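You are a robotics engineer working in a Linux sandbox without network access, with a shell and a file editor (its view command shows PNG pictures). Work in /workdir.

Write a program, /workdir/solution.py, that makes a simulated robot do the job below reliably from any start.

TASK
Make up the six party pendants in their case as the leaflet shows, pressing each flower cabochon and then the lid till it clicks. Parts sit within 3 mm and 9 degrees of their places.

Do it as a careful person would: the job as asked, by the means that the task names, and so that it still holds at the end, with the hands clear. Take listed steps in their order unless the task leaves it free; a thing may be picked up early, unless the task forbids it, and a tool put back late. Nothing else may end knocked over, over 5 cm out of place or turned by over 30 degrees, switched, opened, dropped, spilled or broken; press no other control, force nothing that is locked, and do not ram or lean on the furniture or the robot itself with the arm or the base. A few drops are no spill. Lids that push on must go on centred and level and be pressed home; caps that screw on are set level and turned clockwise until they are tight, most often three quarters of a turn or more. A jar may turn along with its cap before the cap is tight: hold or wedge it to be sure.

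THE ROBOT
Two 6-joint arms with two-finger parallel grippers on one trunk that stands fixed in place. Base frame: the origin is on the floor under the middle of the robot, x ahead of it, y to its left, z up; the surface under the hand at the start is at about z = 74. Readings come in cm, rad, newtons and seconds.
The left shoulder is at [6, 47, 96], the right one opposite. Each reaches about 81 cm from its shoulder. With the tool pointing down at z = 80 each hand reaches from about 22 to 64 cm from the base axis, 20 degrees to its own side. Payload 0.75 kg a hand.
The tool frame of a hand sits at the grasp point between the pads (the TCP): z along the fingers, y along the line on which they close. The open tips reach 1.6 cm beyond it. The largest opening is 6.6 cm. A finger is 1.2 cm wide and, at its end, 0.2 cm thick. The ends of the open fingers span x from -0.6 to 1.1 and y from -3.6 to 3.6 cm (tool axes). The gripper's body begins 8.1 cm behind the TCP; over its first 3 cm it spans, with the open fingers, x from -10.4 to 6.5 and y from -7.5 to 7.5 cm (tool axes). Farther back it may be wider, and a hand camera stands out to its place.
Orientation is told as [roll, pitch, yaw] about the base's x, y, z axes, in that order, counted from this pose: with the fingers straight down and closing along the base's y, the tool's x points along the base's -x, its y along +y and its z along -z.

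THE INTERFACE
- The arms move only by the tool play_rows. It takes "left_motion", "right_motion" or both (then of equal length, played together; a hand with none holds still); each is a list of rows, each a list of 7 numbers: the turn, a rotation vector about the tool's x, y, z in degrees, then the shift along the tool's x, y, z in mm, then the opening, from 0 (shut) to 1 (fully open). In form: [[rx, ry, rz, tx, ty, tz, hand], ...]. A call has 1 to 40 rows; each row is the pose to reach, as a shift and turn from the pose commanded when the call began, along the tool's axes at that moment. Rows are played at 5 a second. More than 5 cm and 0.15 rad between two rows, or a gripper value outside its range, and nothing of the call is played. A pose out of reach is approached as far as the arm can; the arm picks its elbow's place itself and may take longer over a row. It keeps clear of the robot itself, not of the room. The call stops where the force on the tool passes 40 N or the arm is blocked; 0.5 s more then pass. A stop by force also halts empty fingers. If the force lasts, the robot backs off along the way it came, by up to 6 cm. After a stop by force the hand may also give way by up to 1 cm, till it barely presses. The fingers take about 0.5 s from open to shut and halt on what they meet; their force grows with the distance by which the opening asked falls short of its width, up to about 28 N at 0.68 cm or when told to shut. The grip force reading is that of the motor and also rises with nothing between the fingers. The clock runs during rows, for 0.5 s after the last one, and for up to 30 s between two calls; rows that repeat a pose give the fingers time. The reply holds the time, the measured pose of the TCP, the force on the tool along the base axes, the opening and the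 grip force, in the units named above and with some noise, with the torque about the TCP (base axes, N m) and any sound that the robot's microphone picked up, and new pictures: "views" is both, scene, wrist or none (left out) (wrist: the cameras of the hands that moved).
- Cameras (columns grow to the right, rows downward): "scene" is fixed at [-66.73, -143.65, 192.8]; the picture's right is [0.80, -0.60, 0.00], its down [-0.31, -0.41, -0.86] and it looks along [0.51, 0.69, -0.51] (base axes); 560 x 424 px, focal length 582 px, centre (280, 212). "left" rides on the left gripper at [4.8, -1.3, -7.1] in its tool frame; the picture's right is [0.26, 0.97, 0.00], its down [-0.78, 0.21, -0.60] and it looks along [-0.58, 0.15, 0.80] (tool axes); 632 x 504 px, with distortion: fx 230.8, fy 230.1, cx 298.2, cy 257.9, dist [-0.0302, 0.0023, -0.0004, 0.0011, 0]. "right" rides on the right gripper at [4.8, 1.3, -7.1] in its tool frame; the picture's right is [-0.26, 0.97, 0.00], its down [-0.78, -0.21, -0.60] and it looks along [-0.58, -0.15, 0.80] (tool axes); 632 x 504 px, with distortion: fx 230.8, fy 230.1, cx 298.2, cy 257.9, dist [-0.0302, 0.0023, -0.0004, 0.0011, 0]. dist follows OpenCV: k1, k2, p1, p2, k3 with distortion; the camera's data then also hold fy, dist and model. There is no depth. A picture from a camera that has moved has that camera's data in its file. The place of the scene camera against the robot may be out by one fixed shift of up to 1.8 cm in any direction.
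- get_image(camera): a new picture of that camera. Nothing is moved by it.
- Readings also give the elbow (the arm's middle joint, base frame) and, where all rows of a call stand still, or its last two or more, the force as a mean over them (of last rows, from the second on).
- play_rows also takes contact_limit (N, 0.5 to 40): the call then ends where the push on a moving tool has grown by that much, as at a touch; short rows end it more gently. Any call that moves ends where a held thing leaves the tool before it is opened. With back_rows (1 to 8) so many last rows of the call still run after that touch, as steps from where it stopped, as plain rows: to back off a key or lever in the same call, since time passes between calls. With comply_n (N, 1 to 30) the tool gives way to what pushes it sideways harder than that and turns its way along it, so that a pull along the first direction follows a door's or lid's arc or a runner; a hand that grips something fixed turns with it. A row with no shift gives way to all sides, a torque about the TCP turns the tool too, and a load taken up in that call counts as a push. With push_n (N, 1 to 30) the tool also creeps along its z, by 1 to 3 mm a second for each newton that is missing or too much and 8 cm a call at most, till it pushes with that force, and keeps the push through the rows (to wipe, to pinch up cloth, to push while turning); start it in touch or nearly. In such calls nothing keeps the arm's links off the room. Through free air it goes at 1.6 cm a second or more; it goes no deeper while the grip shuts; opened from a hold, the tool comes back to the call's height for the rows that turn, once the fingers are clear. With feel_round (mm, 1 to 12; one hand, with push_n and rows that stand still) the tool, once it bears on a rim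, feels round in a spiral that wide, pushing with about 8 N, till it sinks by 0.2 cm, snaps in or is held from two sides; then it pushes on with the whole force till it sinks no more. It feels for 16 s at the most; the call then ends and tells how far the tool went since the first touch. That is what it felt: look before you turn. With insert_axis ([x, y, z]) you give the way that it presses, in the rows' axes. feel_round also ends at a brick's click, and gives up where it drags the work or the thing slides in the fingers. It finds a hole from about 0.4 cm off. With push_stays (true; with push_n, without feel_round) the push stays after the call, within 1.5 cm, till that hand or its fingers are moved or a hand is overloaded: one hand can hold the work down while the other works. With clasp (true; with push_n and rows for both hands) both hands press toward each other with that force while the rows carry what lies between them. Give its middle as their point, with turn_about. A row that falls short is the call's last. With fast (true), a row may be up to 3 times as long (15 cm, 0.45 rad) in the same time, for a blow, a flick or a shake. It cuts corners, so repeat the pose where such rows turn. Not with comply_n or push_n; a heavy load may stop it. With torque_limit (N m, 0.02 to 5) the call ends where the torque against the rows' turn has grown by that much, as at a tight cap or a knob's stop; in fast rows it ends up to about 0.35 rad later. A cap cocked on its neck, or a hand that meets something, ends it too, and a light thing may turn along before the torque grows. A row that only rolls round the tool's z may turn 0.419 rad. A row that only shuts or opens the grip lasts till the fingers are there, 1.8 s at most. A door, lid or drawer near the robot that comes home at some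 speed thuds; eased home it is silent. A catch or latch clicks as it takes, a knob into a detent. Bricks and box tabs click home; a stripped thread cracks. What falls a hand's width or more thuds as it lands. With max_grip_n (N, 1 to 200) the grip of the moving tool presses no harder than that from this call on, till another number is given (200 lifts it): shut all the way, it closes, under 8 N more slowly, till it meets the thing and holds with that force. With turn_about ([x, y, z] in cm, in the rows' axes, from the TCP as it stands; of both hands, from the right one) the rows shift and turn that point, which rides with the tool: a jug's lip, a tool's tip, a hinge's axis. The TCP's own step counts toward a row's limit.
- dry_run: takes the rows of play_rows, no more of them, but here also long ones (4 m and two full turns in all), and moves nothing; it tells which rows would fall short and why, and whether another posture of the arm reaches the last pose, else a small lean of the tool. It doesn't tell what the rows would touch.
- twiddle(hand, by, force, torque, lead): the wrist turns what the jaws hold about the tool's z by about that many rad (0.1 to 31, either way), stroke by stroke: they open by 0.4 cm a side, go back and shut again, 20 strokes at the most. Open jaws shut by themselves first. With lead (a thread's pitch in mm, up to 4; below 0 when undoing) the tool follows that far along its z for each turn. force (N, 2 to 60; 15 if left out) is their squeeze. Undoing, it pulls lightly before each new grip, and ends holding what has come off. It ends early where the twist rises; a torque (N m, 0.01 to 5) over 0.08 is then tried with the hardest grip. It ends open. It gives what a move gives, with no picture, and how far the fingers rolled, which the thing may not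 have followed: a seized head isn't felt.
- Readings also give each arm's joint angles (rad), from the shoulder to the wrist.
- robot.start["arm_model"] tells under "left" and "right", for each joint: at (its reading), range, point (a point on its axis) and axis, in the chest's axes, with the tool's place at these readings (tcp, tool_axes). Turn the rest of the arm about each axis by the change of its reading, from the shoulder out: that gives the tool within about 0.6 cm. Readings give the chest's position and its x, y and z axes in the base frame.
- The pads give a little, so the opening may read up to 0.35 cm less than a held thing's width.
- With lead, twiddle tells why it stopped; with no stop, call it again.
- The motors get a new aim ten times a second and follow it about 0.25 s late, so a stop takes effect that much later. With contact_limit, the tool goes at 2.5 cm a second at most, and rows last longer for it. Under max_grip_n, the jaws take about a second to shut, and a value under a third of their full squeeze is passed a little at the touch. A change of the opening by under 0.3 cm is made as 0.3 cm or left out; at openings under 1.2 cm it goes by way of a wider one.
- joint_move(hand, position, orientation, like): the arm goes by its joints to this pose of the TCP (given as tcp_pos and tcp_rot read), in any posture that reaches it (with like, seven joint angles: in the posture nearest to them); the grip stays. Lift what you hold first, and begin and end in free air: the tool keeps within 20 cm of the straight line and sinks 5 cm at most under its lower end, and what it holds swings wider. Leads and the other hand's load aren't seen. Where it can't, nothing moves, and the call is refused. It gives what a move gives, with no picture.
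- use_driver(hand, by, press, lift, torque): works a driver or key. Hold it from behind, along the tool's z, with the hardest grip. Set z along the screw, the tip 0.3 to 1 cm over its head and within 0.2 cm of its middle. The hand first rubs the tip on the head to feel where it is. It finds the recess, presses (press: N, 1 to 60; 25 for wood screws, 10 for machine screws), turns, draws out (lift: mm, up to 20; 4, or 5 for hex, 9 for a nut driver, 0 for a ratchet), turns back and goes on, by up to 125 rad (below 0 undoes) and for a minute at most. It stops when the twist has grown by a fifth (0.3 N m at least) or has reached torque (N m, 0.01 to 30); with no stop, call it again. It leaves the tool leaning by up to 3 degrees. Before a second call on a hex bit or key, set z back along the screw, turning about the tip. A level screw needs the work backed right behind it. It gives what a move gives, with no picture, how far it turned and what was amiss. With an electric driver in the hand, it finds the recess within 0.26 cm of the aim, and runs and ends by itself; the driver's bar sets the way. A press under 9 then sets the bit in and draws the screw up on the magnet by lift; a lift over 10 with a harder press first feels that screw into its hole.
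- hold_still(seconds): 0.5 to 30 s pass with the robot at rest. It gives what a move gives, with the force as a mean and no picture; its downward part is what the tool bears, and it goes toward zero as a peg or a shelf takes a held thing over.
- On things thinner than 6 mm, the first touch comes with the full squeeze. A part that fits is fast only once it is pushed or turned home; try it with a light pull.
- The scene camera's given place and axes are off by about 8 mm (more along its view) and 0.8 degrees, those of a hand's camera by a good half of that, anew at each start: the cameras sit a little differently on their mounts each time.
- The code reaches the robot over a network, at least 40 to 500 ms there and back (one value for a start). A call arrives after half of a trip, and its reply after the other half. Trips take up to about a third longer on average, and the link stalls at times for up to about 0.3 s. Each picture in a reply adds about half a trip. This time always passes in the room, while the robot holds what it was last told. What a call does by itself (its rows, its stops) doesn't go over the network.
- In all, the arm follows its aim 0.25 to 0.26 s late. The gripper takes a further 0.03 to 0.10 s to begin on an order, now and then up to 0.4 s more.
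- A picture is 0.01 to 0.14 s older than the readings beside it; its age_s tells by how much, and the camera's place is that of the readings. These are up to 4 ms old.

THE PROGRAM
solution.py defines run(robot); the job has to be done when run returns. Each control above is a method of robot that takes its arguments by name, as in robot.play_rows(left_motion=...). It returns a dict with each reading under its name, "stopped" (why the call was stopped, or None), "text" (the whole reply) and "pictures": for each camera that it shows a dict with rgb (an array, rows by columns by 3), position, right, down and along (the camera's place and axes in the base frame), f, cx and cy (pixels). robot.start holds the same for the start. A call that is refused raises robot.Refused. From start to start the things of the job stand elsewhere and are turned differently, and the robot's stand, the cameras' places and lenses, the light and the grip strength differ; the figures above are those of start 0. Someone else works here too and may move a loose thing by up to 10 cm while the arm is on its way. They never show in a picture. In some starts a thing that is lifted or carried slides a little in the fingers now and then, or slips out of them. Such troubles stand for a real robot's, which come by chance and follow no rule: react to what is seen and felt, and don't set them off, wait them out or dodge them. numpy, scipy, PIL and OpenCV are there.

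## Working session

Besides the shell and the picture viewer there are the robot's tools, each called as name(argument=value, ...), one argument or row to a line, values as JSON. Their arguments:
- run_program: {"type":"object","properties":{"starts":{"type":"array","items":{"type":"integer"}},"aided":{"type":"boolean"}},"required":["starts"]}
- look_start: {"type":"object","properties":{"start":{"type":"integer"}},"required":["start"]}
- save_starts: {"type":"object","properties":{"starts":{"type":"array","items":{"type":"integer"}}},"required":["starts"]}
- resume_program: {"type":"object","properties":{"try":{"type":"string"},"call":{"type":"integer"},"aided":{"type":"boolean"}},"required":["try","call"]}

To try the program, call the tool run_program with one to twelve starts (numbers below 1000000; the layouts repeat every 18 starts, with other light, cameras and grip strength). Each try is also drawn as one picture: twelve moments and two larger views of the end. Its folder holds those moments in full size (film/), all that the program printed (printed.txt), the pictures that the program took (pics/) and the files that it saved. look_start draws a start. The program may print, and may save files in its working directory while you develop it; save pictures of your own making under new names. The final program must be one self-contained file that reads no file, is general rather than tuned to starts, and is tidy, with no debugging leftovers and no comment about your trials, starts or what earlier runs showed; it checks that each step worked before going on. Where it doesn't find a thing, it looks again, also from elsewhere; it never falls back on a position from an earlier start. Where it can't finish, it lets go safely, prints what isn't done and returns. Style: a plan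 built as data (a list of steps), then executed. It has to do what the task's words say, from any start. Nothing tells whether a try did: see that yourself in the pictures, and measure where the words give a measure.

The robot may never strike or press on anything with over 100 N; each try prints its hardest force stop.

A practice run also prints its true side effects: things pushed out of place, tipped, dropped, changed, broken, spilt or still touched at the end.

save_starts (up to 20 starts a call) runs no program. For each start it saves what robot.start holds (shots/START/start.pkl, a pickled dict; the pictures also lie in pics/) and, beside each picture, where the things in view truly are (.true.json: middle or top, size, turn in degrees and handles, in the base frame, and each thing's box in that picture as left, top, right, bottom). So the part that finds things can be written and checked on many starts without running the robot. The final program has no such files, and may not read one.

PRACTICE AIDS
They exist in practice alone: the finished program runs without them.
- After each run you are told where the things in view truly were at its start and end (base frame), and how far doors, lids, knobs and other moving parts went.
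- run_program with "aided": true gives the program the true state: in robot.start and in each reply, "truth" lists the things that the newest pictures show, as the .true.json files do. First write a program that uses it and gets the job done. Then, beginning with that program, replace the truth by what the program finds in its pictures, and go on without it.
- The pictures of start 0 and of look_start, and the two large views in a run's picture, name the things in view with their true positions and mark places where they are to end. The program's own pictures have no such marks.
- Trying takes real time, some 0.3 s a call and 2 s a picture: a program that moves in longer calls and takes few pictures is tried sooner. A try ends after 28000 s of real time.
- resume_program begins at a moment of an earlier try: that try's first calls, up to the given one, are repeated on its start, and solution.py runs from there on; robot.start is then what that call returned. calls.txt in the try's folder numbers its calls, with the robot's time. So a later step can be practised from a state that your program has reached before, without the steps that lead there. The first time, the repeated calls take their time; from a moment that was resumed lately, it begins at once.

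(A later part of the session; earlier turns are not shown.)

```bash
mkdir -p /workdir/src; cd /workdir/src; cat > a_geometry.py <<'E'
"""Make up six party pendants in their case and close it.

Lengths are in cm, angles in rad.  The world frame is the base frame lifted to the top of
the project board.  A hand's frame has the tool's axes and sits between the fingertips.
"""
import cv2
import numpy as np
from scipy.spatial.transform import Rotation


class Trouble(Exception):
    """A step did not work."""


# ---------------------------------------------------------------- poses

DOWN = np.diag([-1., 1., -1.])


def turn(axis, angle):
    """Rotation matrices about the x, y or z axis (0, 1, 2)."""
    i, j = (axis + 1) % 3, (axis + 2) % 3
    R = np.zeros(np.shape(angle) + (3, 3))
    R[..., axis, axis] = 1
    R[..., i, i] = R[..., j, j] = np.cos(angle)
    R[..., j, i] = np.sin(angle)
    R[..., i, j] = -np.sin(angle)
    return R


def pose(R=np.eye(3), p=(0, 0, 0)):
    T = np.zeros(np.broadcast_shapes(np.shape(R)[:-2], np.shape(p)[:-1]) + (4, 4))
    T[..., :3, :3], T[..., :3, 3], T[..., 3, 3] = R, p, 1
    return T


def flat(x, y, yaw=0., z=0.):
    return pose(turn(2, yaw), np.stack(np.broadcast_arrays(x, y, z), -1))


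def raised(T, height):
    return pose(p=(0, 0, height)) @ T


def inv(T):
    return np.linalg.inv(T)


def apply(T, points):
    return points @ np.swapaxes(T[..., :3, :3], -1, -2) + T[..., None, :3, 3]


def rotation(vector):
    return cv2.Rodrigues(np.array(vector, float))[0]


def rotvec(T):
    return Rotation.from_matrix(T[:3, :3]).as_rotvec()


def nudge(x):
    """The pose of a small shift x[:3] and turn x[3:6]."""
    return pose(rotation(x[3:6]), x[:3])


def difference(A, B):
    """Shift and turn that lead from A to B, along A's axes."""
    D = inv(A) @ B
    return np.r_[D[:3, 3], rotvec(D)]


def distance(A, B):
    return np.linalg.norm(A[:2, 3] - B[:2, 3])


def yaw_of(T):
    return np.arctan2(T[1, 0] - T[0, 1], T[0, 0] + T[1, 1])


def tilt_of(T):
    return np.arccos(np.clip(T[2, 2], -1, 1))


def unit(v):
    return v / (np.linalg.norm(v, axis=-1, keepdims=True) + 1e-12)


def grid(*axes):
    return np.stack(np.meshgrid(*axes, indexing='ij'), -1).reshape(-1, len(axes))


def at_height(points, z):
    return np.c_[points, np.broadcast_to(z, len(points))]


def jacobian(function, x):
    y = function(x)
    return y, np.stack([(function(x + 1e-5 * e) - y) / 1e-5 for e in np.eye(len(x))], -1)


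# ---------------------------------------------------------------- the arm's links

UPPER_ARM, FOREARM, WRIST, ELBOW_BEND = 30.585, 30., 20., .19595
TIPS = pose(p=(.2, 0, 1.6))


def forward(q):
    """The TCP's pose, seen from the shoulder, at the joint angles q."""
    upper = turn(2, q[0]) @ turn(1, q[1] + ELBOW_BEND)
    fore = turn(2, q[0]) @ turn(1, q[1] + q[2])
    R = fore @ turn(2, q[3]) @ turn(1, q[4]) @ turn(2, q[5])
    return pose(R, upper[:, 2] * UPPER_ARM + fore[:, 2] * FOREARM + R[:, 2] * WRIST)


def backward(T):
    """Joint angles for TCP poses; a pose out of reach gives a straight elbow."""
    wrist = T[..., :3, 3] - T[..., :3, 2] * WRIST
    swing = np.arctan2(wrist[..., 1], wrist[..., 0])
    span = (wrist ** 2).sum(-1) - UPPER_ARM ** 2 - FOREARM ** 2
    bend = np.arccos(np.clip(span / (2 * UPPER_ARM * FOREARM), -1, 1))
    lean = (np.arctan2(np.hypot(wrist[..., 0], wrist[..., 1]), wrist[..., 2])
            - np.arctan2(FOREARM * np.sin(bend), UPPER_ARM + FOREARM * np.cos(bend)))
    M = turn(1, -lean - bend) @ turn(2, -swing) @ T[..., :3, :3]
    return np.stack([swing, lean - ELBOW_BEND, bend + ELBOW_BEND,
                     np.arctan2(M[..., 1, 2], M[..., 0, 2]),
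                     np.arccos(np.clip(M[..., 2, 2], -1, 1)),
                     np.arctan2(M[..., 2, 1], -M[..., 2, 0])], -1)


def joint_room(q):
    """How far the joints are inside the range in which the arm works well."""
    low, high = np.array([[-2.9, -1.6, .5, -2.6, .3, -2.95], [2.9, 1.16, 2.95, 2.6, 2.1, 2.95]])
    return np.minimum(q - low, high - q).min(-1)


def levers(q):
    """How much the arm's weight bears on each joint, as a share of the most that it can."""
    out = np.sin(q[1] + ELBOW_BEND), np.sin(q[1] + q[2])
    hand = (turn(1, q[1] + q[2]) @ turn(2, q[3]) @ turn(1, q[4]))
    return np.array([0, .5 * out[0] + .4 * out[1] + .1 * hand[0, 2], .8 * out[1] + .2 * hand[0, 2],
                     out[1] * hand[1, 2], -hand[2, 0], 0])


E
cat > b_shapes.py <<'E'
# ---------------------------------------------------------------- the things' shapes

TABLE = -1.1
BOARD_HALF, BOARD_BORDER = np.array([15.04, 34.1]), .42
CASE_HALF, INSERT_HALF = np.array([2.95, 17.5]), np.array([2.593, 17.14])
CASE_RIM, INSERT_TOP, RECESS_FLOOR = .667, 1.386, .871
RECESS_MARGIN, RECESS_PITCH, RECESS_SHIFT = .343, 5.6, -.292
NOTCH_RADIUS, LOOP_AHEAD = .491, .46
ANGLES = np.radians(np.arange(360) + .5)


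def directions(angles):
    return np.stack([np.cos(angles), np.sin(angles)], -1)


def around(discs):
    """The outline round some discs (x, y, radius), as a function of its normal."""
    discs = np.array(discs, float)

    def outline(normals):
        chosen = discs[np.argmax(normals @ discs[:, :2].T + discs[:, 2], -1)]
        return chosen[..., :2] + normals * chosen[..., 2:]
    return outline


def ellipse(*half):
    return lambda normals: unit(normals * half) * half


def rectangle(half, radius):
    return around([(*(sign * (half - radius)), radius) for sign in grid((1, -1), (1, -1))])


def trace(outline, margin, count):
    """Evenly spaced points on an outline grown by a margin, and their normals."""
    normals = directions(np.r_[ANGLES, ANGLES[0]])
    both = np.c_[outline(normals) + normals * margin, normals]
    length = np.r_[0, np.cumsum(np.linalg.norm(np.diff(both[:, :2], axis=0), axis=1))]
    marks = (np.arange(count) + .5) * length[-1] / count
    both = np.stack([np.interp(marks, length, column) for column in both.T], -1)
    return both[:, :2], unit(both[:, 2:])


class Shape:
    """A pendant's form: its cabochon's outline and colour, and its recess.  x points to the loop."""

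    def __init__(self, name, slot, outline, symmetry, colour, rgb, grips):
        self.name, self.outline, self.symmetry = name, outline, symmetry
        self.colour, self.rgb, self.grips = colour, np.array(rgb, float), np.radians(grips)
        self.loop = np.array([outline(np.array([1., 0.]))[0] + LOOP_AHEAD, 0])
        self.recess = flat(RECESS_SHIFT, (2.5 - slot) * RECESS_PITCH, z=RECESS_FLOOR)


SHAPES = [
    Shape('round', 0, around([(0, 0, 1.354)]), 24, 'red', (200, 45, 45), (45, 60, 75, 90, 105, 120, 135)),
    Shape('square', 1, rectangle(np.array([1.258, 1.258]), .449), 4, 'yellow', (205, 165, 35), (90,)),
    Shape('teardrop', 2, around([(-.338, 0, 1.183), (1.267, 0, .254)]), 1, 'blue', (55, 110, 185),
          (62, 76, 90, 104, 118)),
    Shape('hexagon', 3, around([(*(1.145 * d), .305) for d in directions(np.arange(6) * np.pi / 3)]), 6,
          'pink', (205, 115, 145), (30, 90, 150)),
    Shape('oval', 4, ellipse(1.52, 1.124), 2, 'purple', (130, 65, 165), (90,)),
    Shape('triangle', 5, around([(.987, 0, .426), (-.987, 1.137, .426), (-.987, -1.137, .426)]), 3,
          'green', (70, 145, 70), (60, 120)),
]

# A finger, in the hand's frame with y counted outward from its pad: the corners along its
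# silhouette, and two convex pieces that cover it.
FINGER_LINES = np.array([[(-2.07, .452, -4.6), (-.417, 0, 0)], [(-.417, 0, 0), (.417, 0, 0)],
                         [(.545, .222, 0), (1.119, 1.389, -2.8)]])
FINGER_PIECES = [
    np.array([(-.417, 0, 0), (.417, 0, 0), (.545, .222, 0), (-.417, .222, 0), (-2.07, .452, -4.6),
              (-2.07, 2.2, -4.6), (1.49, 2.14, -4.6), (1.49, .45, -4.6)]),
    np.array([(1.45, .4, -4.4), (1.45, 2.1, -4.4), (2.1, .4, -5.3), (2.1, 2.4, -5.3), (2.4, .4, -6.3),
              (2.4, 2.6, -6.3), (2.4, .5, -9), (2.4, 3.5, -9), (-2.9, .5, -6.8), (-2.07, .45, -4.6),
              (-2.9, 3, -6.8), (-1.5, .4, -9.5)])]
FULL_OPENING = 6.6


def on_fingers(points, opening):
    """Points of the one finger and of its mirror image, in the hand's frame."""
    return [(points + (0, opening / 2, 0)) * (1, side, 1) for side in (1, -1)]


E
cat > c_vision.py <<'E'
# ---------------------------------------------------------------- pictures and edges

BRIGHT, DARK = (1 / 3, 1 / 3, 1 / 3), (-1 / 3, -1 / 3, -1 / 3)
TEAL, GOLD = (-1., .5, .5), (.7, .15, -.85)


def sample(image, uv):
    """The image's values at the pixel places uv."""
    places = uv.reshape(-1, 2).astype(np.float32)
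    rows = np.resize(places, (len(places) // 1024 + 1, 1024, 2))
    values = cv2.remap(image, rows, None, cv2.INTER_LINEAR, borderMode=cv2.BORDER_REPLICATE)
    return values.reshape(-1, *image.shape[2:])[:len(places)].reshape(uv.shape[:-1] + image.shape[2:])


class View:
    """A hand camera's picture, its pose in the world, and which of its pixels are not hidden."""

    def __init__(self, picture):
        self.rgb = cv2.GaussianBlur(picture['rgb'].astype(np.float32), (0, 0), .6)
        self.focal = np.array([picture['f'], picture.get('fy', picture['f'])])
        self.centre = np.array([picture['cx'], picture['cy']])
        self.lens = picture.get('dist', [0] * 5)
        self.pose = np.eye(4)
        self.clear = np.zeros(self.rgb.shape[:2], np.uint8)
        self.clear[4:-4, 4:-4] = 1
        self.layers = {}

    def layer(self, mix, blur=0.):
        """One mix of red, green and blue."""
        if (mix, blur) not in self.layers:
            image = self.rgb @ np.float32(mix)
            self.layers[mix, blur] = cv2.GaussianBlur(image, (0, 0), blur) if blur else image
        return self.layers[mix, blur]

    def pixels(self, points):
        """Where points in the camera's frame show."""
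        depth = np.maximum(points[..., 2], .2 * np.hypot(points[..., 0], points[..., 1]) + 1e-6)
        x, y = points[..., 0] / depth, points[..., 1] / depth
        k1, k2, p1, p2, k3 = self.lens
        r = x * x + y * y
        gain = 1 + r * (k1 + r * (k2 + r * k3))
        return np.stack([x * gain + 2 * p1 * x * y + p2 * (r + 2 * x * x),
                         y * gain + p1 * (r + 2 * y * y) + 2 * p2 * x * y], -1) * self.focal + self.centre

    def project(self, points):
        return self.pixels(apply(inv(self.pose), points))

    def shows(self, uv):
        return sample(self.clear, uv) > 0

    def hide(self, points, margin=3):
        """Mark what the convex body round some points in the camera's frame covers."""
        hull = cv2.convexHull(np.round(self.pixels(points)).astype(np.int32))
        cv2.fillConvexPoly(self.clear, hull, 0)
        cv2.polylines(self.clear, [hull], True, 0, 2 * margin)

    def across(self, T, points, tangents):
        """Pixel places of edge points, and the picture's direction from outside to inside."""
        uv = self.pixels(apply(T, points))
        along = unit(self.pixels(apply(T, points + .01 * tangents)) - uv)
        return uv, along[..., ::-1] * (1, -1)


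def find_steps(image, uv, normal, reach):
    """The rising step nearest to each pixel place along its normal: how far off, and how steep."""
    marks = np.arange(-reach - 1, reach + 1.1, .5)
    line = uv[:, None] + normal[:, None] * marks[:, None]
    side = normal[:, None, ::-1] * (1, -1)
    profile = sum(sample(image, line + k * side) for k in (-1, 0, 1)) / 3
    slope = profile[:, 2:] - profile[:, :-2]
    before, at, after, marks = slope[:, :-2], slope[:, 1:-1], slope[:, 2:], marks[2:-2]
    peaks = np.where((at >= after) & (at > before), at, 0)
    k = np.argmax(np.minimum(peaks, 12) * np.exp(-.5 * (marks / reach) ** 2) + .02 * peaks, 1)
    pick = np.arange(len(k)), k
    bend = np.minimum(before[pick] - 2 * at[pick] + after[pick], -1e-6)
    return marks[k] + .25 * np.clip((before[pick] - after[pick]) / bend, -1, 1), peaks[pick]


def flat_edge(points, normals, z):
    """Level edge points whose normals point to the side where the layer is low."""
    return at_height(points, z), at_height(normals[:, ::-1] * (-1, 1), 0)


def facing(eye, points, normals):
    return ((eye[:2] - points) * normals).sum(1) > 0


def fit(targets, covariance, reaches, noise=.7):
    """Fit unknowns x, at first 0 with the given covariance, so that edges lie on a picture's steps.

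    A target is (view, edges, place): place(x) is the thing's pose in the camera's frame, and
    edges(eye) lists (layer, points, tangents) as seen from eye.  Returns x, its covariance, and
    for each target how many edge points were in view and how many of them were met.
    """
    x, prior = np.zeros(len(covariance)), np.linalg.inv(covariance)
    for reach in reaches:
        matches, seen = [], []
        for view, edges, place in targets:
            T, found = place(x), [np.zeros((0, 7))]
            seen.append(0)
            for mix, points, tangents in edges(inv(T)[:3, 3]):
                uv, normal = view.across(T, points, tangents)
                shown = view.shows(uv)
                if shown.any():
                    off, steep = find_steps(view.layer(mix), uv[shown], normal[shown], reach)
                    rows = np.c_[points[shown], uv[shown] + normal[shown] * off[:, None], normal[shown]]
                    found.append(rows[steep > 3])
                    seen[-1] += shown.sum()
            matches.append(np.vstack(found))

        def misses(x):
            return np.concatenate([((view.pixels(apply(place(x), m[:, :3])) - m[:, 3:5]) * m[:, 5:]).sum(1)
                                   for (view, _, place), m in zip(targets, matches)])
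        r, J = jacobian(misses, x)
        step = np.zeros(len(x))
        for _ in range(4):
            weight = 1 / (1 + ((r + J @ step) / (.25 * reach)) ** 2) / max(noise, .3 * reach) ** 2
            information = J.T @ (J * weight[:, None]) + prior
            step = -np.linalg.solve(information, J.T @ (weight * r) + prior @ x)
        x = x + step
    hits = np.split(abs(misses(x)) < .7, np.cumsum([len(m) for m in matches])[:-1])
    return x, np.linalg.inv(information), np.array(seen), np.array([hit.sum() for hit in hits])


def contrast(view, edges, poses, width):
    """For many poses in the camera's frame: how well the edges lie on steps, within about width pixels."""
    total = np.zeros(len(poses))
    for mix, points, tangents in edges(inv(poses[len(poses) // 2])[:3, 3]):
        uv, normal = view.across(poses, points, tangents)
        image = view.layer(mix, .6 * width)
        rise = sample(image, uv + width * normal) - sample(image, uv - width * normal)
        total += (np.tanh(rise / 25) * view.shows(uv)).sum(1)
    return total


def finger_edges(opening):
    shares = np.linspace(.08, .92, 12)[:, None]
    points = np.vstack([a + (b - a) * shares for a, b in FINGER_LINES])
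    tangents = np.repeat(FINGER_LINES[:, 1] - FINGER_LINES[:, 0], len(shares), 0)
    both = np.vstack(on_fingers(points, opening)), np.vstack([-tangents, tangents * (1, -1, 1)])
    return lambda eye: [(DARK, *both)]


BOARD_OUTLINE = trace(rectangle(BOARD_HALF - BOARD_BORDER, .01), 0, 300)
INSERT_OUTLINE = trace(rectangle(INSERT_HALF, .2), 0, 200)


def board_edges(eye):
    points, normals = BOARD_OUTLINE
    sight = at_height(points, 0) - eye
    bleed = .0018 * np.linalg.norm(sight, axis=1, keepdims=True)
    return [(TEAL, *flat_edge(points - normals * bleed, normals, 0))]


def recess_outline(shape):
    points, normals = trace(shape.outline, RECESS_MARGIN, 48)
    keep = (points[:, 0] < 0) | (abs(points[:, 1]) > .6)
    notch = directions(np.linspace(-1.3, 1.3, 7))
    points = np.vstack([points[keep], shape.loop + NOTCH_RADIUS * notch])
    return points + shape.recess[:2, 3], np.vstack([normals[keep], notch])


RECESS_OUTLINES = {shape: recess_outline(shape) for shape in SHAPES}


def case_edges(empty):
    """The dark insert's outline, and the light floors of the empty recesses."""
    def edges(eye):
        points, normals = INSERT_OUTLINE
        found = [(DARK, *flat_edge(points, normals, np.where(facing(eye, points, normals), CASE_RIM, INSERT_TOP)))]
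        for points, normals in (RECESS_OUTLINES[shape] for shape in empty):
            heights = np.where(facing(eye, points, normals), INSERT_TOP, RECESS_FLOOR)
            found.append((BRIGHT, *flat_edge(points, normals, heights)))
        return found
    return edges


E
grep -n "b1\|'d'" ../dev/f2.py ../dev/f3.py | head
```

```text
../dev/f2.py:6:G=dict(G0);G.update(d=.1,b0=0,b1=0)
../dev/f2.py:8:def fix(G): G=dict(G);G['brd_x']=15-G['d'];G['brd_y']=34-G['d'];return G
../dev/f2.py:17:            P,N,ch,_=case_model(fix(G),eye);return ((proj(c,xf(T,P[idx]))-m)*n).sum(1)+np.where(ch[idx]==0,G['b0'],G['b1'])
```

```bash
cd /workdir/src; python3 - <<'E'
import re
s=open('a_geometry.py').read()
s=s.replace("    return cv2.Rodrigues(np.array(vector, float))[0]","    return Rotation.from_rotvec(vector).as_matrix()")
s=s.replace("    return pose(rotation(x[3:6]), x[:3])","    return pose(rotation(x[..., 3:6]), x[..., :3])")
s=s.replace('''def raised(''','''def planar(x):
    return flat(x[..., 0], x[..., 1], x[..., 2])


def raised(''')
open('a_geometry.py','w').write(s)
s=open('c_vision.py').read()
s=s.replace("def fit(targets, covariance, reaches, noise=.7):","def fit(targets, covariance, reaches, start=0., noise=.7):")
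s=s.replace("x, prior = np.zeros(len(covariance)), np.linalg.inv(covariance)","x, prior = np.zeros(len(covariance)) + start, np.linalg.inv(covariance)")
a=s.index("def contrast(");b=s.index("def finger_edges")
s=s[:a]+'''def contrast(targets, xs, width):
    """For many values of the unknowns: how well the edges lie on steps, within about width pixels."""
    total = np.zeros(len(xs))
    for view, edges, place in targets:
        poses = place(xs)
        for mix, points, tangents in edges(inv(poses[0])[:3, 3]):
            uv, normal = view.across(poses, points[::2], tangents[::2])
            image = view.layer(mix, .5 * width)
            rise = sample(image, uv + width * normal) - sample(image, uv - width * normal)
            total += (np.tanh(rise / 25) * view.shows(uv)).sum(1)
    return total


def explore(targets, covariance, widths, count=600):
    """A first value for fit(), from ever narrower random draws."""
    random = np.random.default_rng(0)
    best = np.zeros((1, len(covariance)))
    spread = 1.3 * np.linalg.cholesky(covariance).T
    for width in widths:
        xs = np.vstack([best, best[random.integers(len(best), size=count)]
                        + random.normal(size=(count, len(covariance))) @ spread])
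        best = xs[np.argsort(-contrast(targets, xs, width))[:6]]
        spread = spread * .45
    return best[0]


class Chart:
    """The work area from above, on a level plane."""
    CORNER, SIZE = np.array([18., -55.]), np.array([66, 114])

    def __init__(self, z, scale):
        self.scale, self.shape = scale, tuple(self.SIZE * scale)
        self.points = at_height(self.place(grid(*map(np.arange, self.shape))), z)

    def place(self, cells):
        return self.CORNER + np.asarray(cells) / self.scale

    def draw(self, view):
        """The view's colours on the plane, and where it shows them."""
        uv = view.project(self.points).reshape(*self.shape, 2)
        return sample(view.rgb, uv), view.shows(uv)


def spot(views, edges, z, blur, yaws):
    """The level pose at which a large thing's edges match the views best, anywhere in the work area."""
    chart = Chart(z, 3)
    groups = edges(np.array([0, 0, 50.]))
    slopes = {mix: np.zeros((*chart.shape, 2), np.float32) for mix, _, _ in groups}
    for view in views:
        rgb, shown = chart.draw(view)
        shown = cv2.erode(shown.astype(np.uint8), np.ones((5, 5)))
        for mix in slopes:
            slopes[mix] += np.tanh(np.dstack(np.gradient(rgb @ np.float32(mix))) / 10) * shown[..., None]
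    half = int(max(np.linalg.norm(points, axis=1).max() for _, points, _ in groups) * chart.scale) + 2
    slopes = {mix: np.pad(cv2.GaussianBlur(image, (0, 0), blur * chart.scale), ((half,) * 2, (half,) * 2, (0, 0)))
              for mix, image in slopes.items()}
    best = -np.inf, None
    for yaw in yaws:
        stencils = {mix: np.zeros((2 * half + 1, 2 * half + 1, 2), np.float32) for mix in slopes}
        for mix, points, tangents in groups:
            cells = np.round(points @ turn(2, yaw).T * chart.scale).astype(int) + half
            stencils[mix][cells[:, 0], cells[:, 1]] += (tangents @ turn(2, yaw + np.pi / 2).T)[:, :2]
        score = sum(cv2.matchTemplate(slopes[mix], stencils[mix], cv2.TM_CCORR) for mix in slopes)
        if score.max() > best[0]:
            best = score.max(), np.r_[chart.place(np.unravel_index(score.argmax(), score.shape)), yaw]
    return best[1]


'''+s[b:]
open('c_vision.py','w').write(s)
E
cat > d_arm.py <<'E'
# ---------------------------------------------------------------- where everything is

# What sets a hand apart from its readings: each joint's offset, gain and sag, the pose of the
# arm's base, that of the hand on the wrist, and a small part that changes from place to place.
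ARM_SPREAD = np.r_[.03, .025, .025, .05, .035, .08, [.008] * 6, 1e-6, [.01] * 4, 1e-6,
                   .6, .6, 1., .01, .01, .01, .15, .1, .15, [.008] * 3, [.025] * 3, [.001] * 3]
ARM_STATE = {'left': np.arange(36), 'right': np.arange(36, 72)}
BOARD_STATE, CASE_STATE = np.arange(72, 75), np.arange(75, 78)
TABLE_HEIGHT = 74.


class Estimate:
    """A Kalman filter over both arms' errors and the level poses of the board and the case."""

    def __init__(self):
        self.state = np.zeros(78)
        self.covariance = np.diag(np.r_[ARM_SPREAD, ARM_SPREAD, [2, 2, .05] * 2] ** 2)

    @property
    def board(self):
        return planar(self.state[BOARD_STATE])

    @property
    def case(self):
        return planar(self.state[CASE_STATE])

    def loosen(self, indices, spread):
        self.covariance[indices, indices] += np.square(spread)

    def fade(self, indices, spread, kept):
        """Keep only a share of what is known about a passing error."""
        self.state[indices] *= kept
        self.covariance[indices] *= kept
        self.covariance[:, indices] *= kept
        self.loosen(indices, spread * np.sqrt(1 - kept ** 2))

    def update(self, J, x, covariance):
        """Take in a fitted value and covariance of the unknowns J @ state."""
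        before = J @ self.covariance @ J.T
        gain = np.linalg.solve(before, J @ self.covariance).T
        self.state = self.state + gain @ x
        self.covariance = self.covariance - gain @ (before - covariance) @ gain.T
        self.covariance = (self.covariance + self.covariance.T) / 2


# ---------------------------------------------------------------- one arm

# The corners of the fingers, of the camera and of the gripper's body, in the hand's frame.
HAND_CORNERS = np.vstack([*on_fingers(FINGER_PIECES[0], 4.), grid((-10.6, 6.3), (-7.5, 7.5), (-9.7, -13.)),
                          grid((3.5, 6.3), (-3., 3.), (-8.,))])
CRUISE = 4.


class Arm:
    """Moves one hand by its true pose in the world, against its joints' friction."""

    def __init__(self, robot, side, estimate):
        self.robot, self.side, self.estimate = robot, side, estimate
        start = robot.start
        self.shoulder = pose(p=np.add(start['chest position'], start['arm_model'][side]['point'][1]))
        self.base = raised(self.shoulder, TABLE - TABLE_HEIGHT)
        self.read(start)
        picture = start['pictures'][side]
        axes = Rotation.from_matrix(np.transpose([picture[k] for k in ('right', 'down', 'along')]))
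        self.mount = inv(self.shoulder @ forward(self.q) @ TIPS) @ pose(axes.as_matrix(), picture['position'])
        self.command, self.grip = self.q, self.opening
        self.way = np.zeros(6, int)
        self.learnt = np.zeros((2, 6))
        self.last_look, self.looks = self.q, 0

    def read(self, reply):
        R = Rotation.from_euler('xyz', reply[self.side + '_tcp_rot']).as_matrix() @ DOWN
        self.q = backward(inv(self.shoulder) @ pose(R, reply[self.side + '_tcp_pos']))
        self.opening = reply[self.side + '_gripper_width']
        self.reply = reply

    def errors(self):
        return self.estimate.state[ARM_STATE[self.side]]

    def hand(self, q=None, errors=None):
        """The hand's true pose at the joint readings q."""
        q, e = self.q if q is None else q, self.errors() if errors is None else errors
        return self.base @ nudge(e[18:24]) @ forward(q + self.bending(q, e)) @ TIPS @ nudge(e[24:30] + e[30:])

    @staticmethod
    def bending(q, e):
        return e[:6] + e[6:12] * (q - (0, .5, 1.4, 0, 1.2, 0)) + e[12:18] * (levers(q) - (0, .8, .8, 0, 0, 0))

    def rough_joints(self, T):
        e = self.errors()
        return backward(inv(self.base @ nudge(e[18:24])) @ T @ inv(TIPS @ nudge(e[24:30] + e[30:]))) - e[:6]

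    def joints(self, T):
        """The joint readings at which the hand is truly at T."""
        q, e = self.rough_joints(T), self.errors()
        return q + e[:6] - self.bending(q, e)

    def lag(self, q, way):
        """How far friction and weight keep each joint from its command, moving up (0) or down (1) in angle."""
        load = levers(q)
        usual = np.array([(-.002, .007, -.003, -.001, -.003, -.004),
                          (.002, .01 + .04 * load[1], .012, .002, .004, .004)])
        return (usual + self.learnt)[way, np.arange(6)]

    def play(self, commands, grip=None, rest=1, **options):
        """Play joint commands, with as many rows between them as the limits of a row ask for."""
        self.grip = self.grip if grip is None else grip
        queue = []
        for a, b in zip([self.command, *commands], commands):
            step = difference(forward(a), forward(b))
            count = int(max(np.linalg.norm(step[:3]) / 4, np.linalg.norm(step[3:]) / .12, abs(b - a).max() / .15)) + 1
            queue += [a + (b - a) * (k + 1) / count for k in range(count)]
        queue += queue[-1:] * rest
        for first in range(0, len(queue), 20):
            part = queue[first:first + 20]
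            steps = [difference(forward(self.command), forward(q)) for q in part]
            rows = [[*np.degrees(s[3:]), *(10 * s[:3]), self.grip / FULL_OPENING] for s in steps]
            self.read(self.robot.play_rows(**{self.side + '_motion': np.array(rows).tolist()}, **options))
            self.command = part[-1]
            if self.reply['stopped']:
                return False
        return True

    def follow(self, path, moving=None, **options):
        """Go through joint readings, leading each joint by its lag."""
        commands, before = [], self.q
        moving = np.ones(6, bool) if moving is None else moving
        for q in path:
            self.way = np.where(moving & (abs(q - before) > 5e-4), q < before, self.way)
            commands.append(np.where(moving, q - self.lag(q, self.way), self.command))
            before = q
        done = self.play(commands, **options)
        if done:
            miss = np.clip(self.q - path[-1], -.012, .012)
            self.learnt[self.way, np.arange(6)] += .5 * miss * moving
        return done

    def anchor(self, T):
        """Go to T by the joints, which also makes the commanded pose known."""
        q = self.joints(T)
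        tcp = self.shoulder @ forward(q)
        self.read(self.robot.joint_move(hand=self.side, position=tcp[:3, 3].tolist(),
                                        orientation=Rotation.from_matrix(tcp[:3, :3] @ DOWN).as_euler('xyz').tolist()))
        self.command = q

    def line(self, A, B):
        """Joint readings along the straight way between two hand poses."""
        step = difference(A, B)
        count = int(max(np.linalg.norm(step[:3]) / 2.5, np.linalg.norm(step[3:]) / .1)) + 1
        return [self.joints(A @ nudge(step * (k + 1) / count)) for k in range(count)]

    def glide(self, T, **options):
        return self.follow(self.line(self.hand(), T), **options)

    def travel(self, T, **options):
        """Rise clear of everything, swing over and come down to T."""
        def clear(T):
            return raised(T, max(0, CRUISE - apply(T, HAND_CORNERS)[:, 2].min()))
        here = self.hand()
        a, b = self.joints(clear(here)), self.joints(clear(T))
        count = int(max(distance(here, T) / 3.2, abs(b - a).max() / .1)) + 1
        path = [self.joints(clear(self.hand(a + (b - a) * (k + 1) / count))) for k in range(count)]
        rise = self.line(here, clear(here)) if clear(here)[2, 3] > here[2, 3] else []
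        sink = self.line(clear(T), T) if clear(T)[2, 3] > T[2, 3] else []
        return self.follow(rise + path + sink, **options)

    def settle(self, T, sideways, upward, angle=.03, tries=12):
        """Correct the hand's pose until its origin is within the given distances of T's."""
        goal = self.joints(T)
        for _ in range(tries):
            miss = self.hand()[:3, 3] - T[:3, 3]
            askew = np.linalg.norm(difference(self.hand(), T)[3:]) > angle
            if np.hypot(*miss[:2]) < sideways and abs(miss[2]) < upward and not askew:
                return True
            if askew:
                q, moving = goal, abs(goal - self.q) > .004
            else:
                J = jacobian(lambda q: self.hand(q)[:3, 3], self.q)[1]
                q, moving = self.correction(J, miss, np.array([sideways, sideways, upward]))
            if not self.follow([q], moving, rest=0):
                return False
        return False

    def correction(self, J, miss, tolerance):
        """The fewest of the three large joints that can take up a miss, and their new readings."""
        best = None
        for moving in grid(*[(False, True)] * 3, *[(False,)] * 3)[1:]:
            A = J[:, moving] / tolerance[:, None]
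            step = np.linalg.lstsq(A, -miss / tolerance, rcond=None)[0]
            cost = np.sum((A @ step + miss / tolerance) ** 2) + np.sum((A * np.array([.001, .003, .002, 0, 0, 0])[moving]) ** 2)
            if best is None or cost < best[0]:
                best = cost, moving, step
        q = self.q.copy()
        q[best[1]] += best[2]
        return q, best[1]

    def set_grip(self, opening, **options):
        return self.play([self.command], grip=opening, rest=1, **options)

    def snap(self):
        """A new picture, with the fingers marked as hiding what is behind them."""
        self.read(self.robot.get_image(camera=self.side) | {} if False else self.reply)
        return self.view(self.robot.get_image(camera=self.side)['pictures'][self.side])

    def view(self, picture):
        view = View(picture)
        view.pose = self.hand() @ self.mount
        view.clear[430:] = 0
        for piece in FINGER_PIECES:
            for points in on_fingers(piece, self.opening):
                view.hide(apply(inv(self.mount), points))
        return view

    def find_mount(self, shots):
        """Fit the camera's place on the hand to pictures of the fingers at several openings."""
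        def place(x):
            return inv(self.mount @ nudge(x))
        targets = [(View(picture), finger_edges(opening), place) for picture, opening in shots]
        covariance = np.diag([.5] * 3 + [.007] * 3) ** 2
        start = explore(targets, covariance, (10, 7, 5, 3))
        x, _, seen, met = fit(targets, covariance, (8, 6, 4, 3, 2, 2), start, noise=.3)
        if met.sum() < .7 * seen.sum():
            return False
        self.mount = self.mount @ nudge(x)
        return True

    def register(self, view, empty):
        """Refine the estimate by the board's and the case's edges in a view.  Tells whether the case was met."""
        estimate, mine = self.estimate, ARM_STATE[self.side]
        moved = np.linalg.norm(self.q - self.last_look)
        estimate.fade(mine[30:], ARM_SPREAD[30:], np.exp(-moved / .25 - .05))
        estimate.loosen(mine[:30], ARM_SPREAD[:30] * (.4 ** self.looks + .002))
        self.last_look, self.looks = self.q, self.looks + 1
        camera, things = self.hand() @ self.mount, estimate.state[72:]
        J = np.zeros((12, 78))
        J[:6, mine] = jacobian(lambda e: difference(camera, self.hand(errors=e) @ self.mount), self.errors())[1]
        J[6:, 72:] = np.eye(6)
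        covariance = J @ estimate.covariance @ J.T
        targets = [(view, board_edges, lambda x: inv(camera @ nudge(x)) @ planar(things[:3] + x[..., 6:9])),
                   (view, case_edges(empty), lambda x: inv(camera @ nudge(x)) @ planar(things[3:] + x[..., 9:]))]
        doubt = 230 * np.sqrt(np.trace(covariance[3:6, 3:6]) + np.trace(covariance[:3, :3]) / camera[2, 3] ** 2)
        start = explore(targets, covariance, (12, 8, 5, 3)) if doubt > 5 else 0.
        x, after, seen, met = fit(targets, covariance, (8, 6, 4, 3, 2, 2)[0 if doubt > 5 else 2:], start)
        self.info = doubt, seen, met, x
        estimate.update(J, x, after)
        view.pose = self.hand() @ self.mount
        return met[1] > .5 * seen[1]


E
cat > ../dev/build.sh <<'E'
#!/bin/bash
cd /workdir; cat src/[a-y]_*.py > dev/lib.py
E
chmod +x ../dev/build.sh; ../dev/build.sh; cd ..; cat > dev/t1.py <<'E'
import sys,pickle,time
sys.path.insert(0,'/workdir/dev')
from lib import *
np.set_printoptions(precision=3,suppress=True,linewidth=170)
class Rb: pass
run=sys.argv[1]
D=pickle.load(open(f'runs/{run}/log.pkl','rb'));rb=Rb();rb.start=D['start']
est=Estimate();arms={s:Arm(rb,s,est) for s in('left','right')}
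first=True
for s,a in arms.items():
    t=time.time();m=a.mount
    print(a.find_mount([(e['rep']['pictures'][s],e['rep'][s+'_gripper_width']) for e in D['log'] if e['kind']=='finger' and e['side']==s][0:3:2]),difference(m,a.mount),time.time()-t)
    v=a.view(rb.start['pictures'][s])
    if first:
        t=time.time();est.state[BOARD_STATE]=spot([v],board_edges,0,1.,np.arange(-.6,.61,.05));est.state[CASE_STATE]=spot([v],case_edges(SHAPES),1.2,.4,np.arange(-1.5,1.51,.05));first=False;print(est.state[72:],time.time()-t)
    k=0
    for e in [dict(rep=rb.start,side=s,kind='start')]+D['log']:
        if e['side']!=s or s not in (e['rep'].get('pictures') or {}): continue
        a.read(e['rep']);v=a.view(e['rep']['pictures'][s]);t=time.time();h=a.hand();ok=a.register(v,SHAPES);k+=1
        if k<6 or k%5==0 or not ok: print(e['kind'],ok,'%.1f'%a.info[0],a.info[1:3],a.hand()[:3,3]-h[:3,3],'%.2f'%(time.time()-t))
    print(a.errors()[:30],est.state[72:])
E
python3 dev/t1.py 005_start2
```

```text
True [-0.22  -0.094 -0.608  0.002  0.001  0.004] 0.06798362731933594
[45.333  5.667  0.15  48.333  6.     0.1  ] 1.0860354900360107
start True 43.4 (array([197, 306]), array([183, 305])) [0.16  0.126 0.18 ] 0.20
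case True 35.0 (array([ 38, 474]), array([ 38, 461])) [ 2.109  2.099 -0.194] 0.20
case True 21.2 (array([117, 200]), array([111, 197])) [-0.011 -0.128 -0.036] 0.19
case True 14.7 (array([119, 245]), array([104, 244])) [ 0.126 -0.017 -0.043] 0.19
case True 16.2 (array([110, 283]), array([ 96, 280])) [ 0.056  0.101 -0.088] 0.19
case True 11.0 (array([120, 386]), array([115, 381])) [ 0.016 -0.003  0.033] 0.20
case True 12.4 (array([104, 494]), array([ 95, 477])) [-0.083 -0.045  0.013] 0.20
case True 18.7 (array([112, 493]), array([ 97, 461])) [0.005 0.007 0.038] 0.20
case True 19.3 (array([ 74, 181]), array([ 66, 178])) [-0.003 -0.008 -0.021] 0.20
case True 18.8 (array([127, 384]), array([115, 367])) [ 0.002 -0.    -0.02 ] 0.19
case True 19.6 (array([ 71, 388]), array([ 61, 365])) [0.027 0.067 0.038] 0.19
round False 22.7 (array([47,  0]), array([45,  0])) [ 0.016  0.016 -0.001] 0.18
square False 21.4 (array([27,  0]), array([21,  0])) [ 0.007  0.008 -0.003] 0.18
teardrop True 26.9 (array([27, 18]), array([22, 18])) [-0.02   0.017 -0.008] 0.18
oval True 22.8 (array([ 47, 414]), array([ 21, 354])) [-0.03  -0.056 -0.021] 0.18
oval False 22.7 (array([56,  0]), array([51,  0])) [-0.015  0.018  0.011] 0.18
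finger True 12.4 (array([ 90, 132]), array([ 84, 122])) [-0.003  0.001 -0.002] 0.18
[ 0.06   0.001 -0.003 -0.011  0.006  0.126  0.     0.001  0.    -0.002 -0.002 -0.     0.     0.    -0.001 -0.002 -0.005  0.    -0.243 -0.276 -0.1    0.001 -0.002  0.007
  0.075  0.004 -0.055  0.    -0.004  0.001] [45.858  6.103  0.063 49.365  6.365  0.063]
True [-0.163  0.224  0.166 -0.003 -0.001 -0.001] 0.06159067153930664
start True 44.5 (array([168, 240]), array([157, 235])) [1.298 0.918 0.444] 0.20
case True 39.3 (array([ 51, 309]), array([ 24, 296])) [-0.369  0.732  0.144] 0.20
case True 21.6 (array([ 50, 457]), array([ 49, 436])) [-0.429 -0.05  -0.042] 0.21
case True 10.7 (array([178, 421]), array([159, 409])) [-0.102  0.138  0.011] 0.20
case True 11.7 (array([129, 417]), array([115, 410])) [-0.186  0.047 -0.056] 0.20
case True 17.9 (array([118, 468]), array([ 75, 416])) [ 0.008  0.027 -0.02 ] 0.19
case True 18.6 (array([ 80, 333]), array([ 65, 288])) [0.006 0.007 0.035] 0.18
case True 18.3 (array([ 46, 287]), array([ 39, 239])) [ 0.06  -0.01  -0.009] 0.19
case True 10.2 (array([ 86, 351]), array([ 74, 335])) [-0.011 -0.032  0.01 ] 0.18
case True 7.9 (array([111, 128]), array([103, 128])) [ 0.033  0.094 -0.007] 0.18
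case True 10.9 (array([ 89, 125]), array([ 79, 125])) [ 0.004  0.043 -0.028] 0.19
red False 16.0 (array([29,  0]), array([27,  0])) [-0.02  -0.024 -0.002] 0.18
red True 16.7 (array([55, 28]), array([53, 22])) [-0.012 -0.014  0.015] 0.18
blue True 20.3 (array([24,  6]), array([16,  6])) [ 0.02  -0.015 -0.008] 0.18
purple False 16.7 (array([51,  0]), array([47,  0])) [-0.012 -0.003 -0.022] 0.18
green False 19.2 (array([25,  0]), array([22,  0])) [ 0.033 -0.004  0.006] 0.18
green True 18.6 (array([167, 445]), array([128, 373])) [-0.021  0.048 -0.024] 0.19
finger True 9.4 (array([ 55, 232]), array([ 53, 216])) [-0.003 -0.008 -0.008] 0.19
[ 0.005 -0.002 -0.011  0.072  0.01  -0.018 -0.002  0.004  0.003  0.002  0.002  0.     0.    -0.003  0.001  0.003 -0.002  0.     1.494 -0.176 -0.057  0.001  0.005  0.001
  0.087  0.011 -0.076  0.    -0.004 -0.   ] [43.707  5.218  0.026 47.227  5.312  0.026]
```

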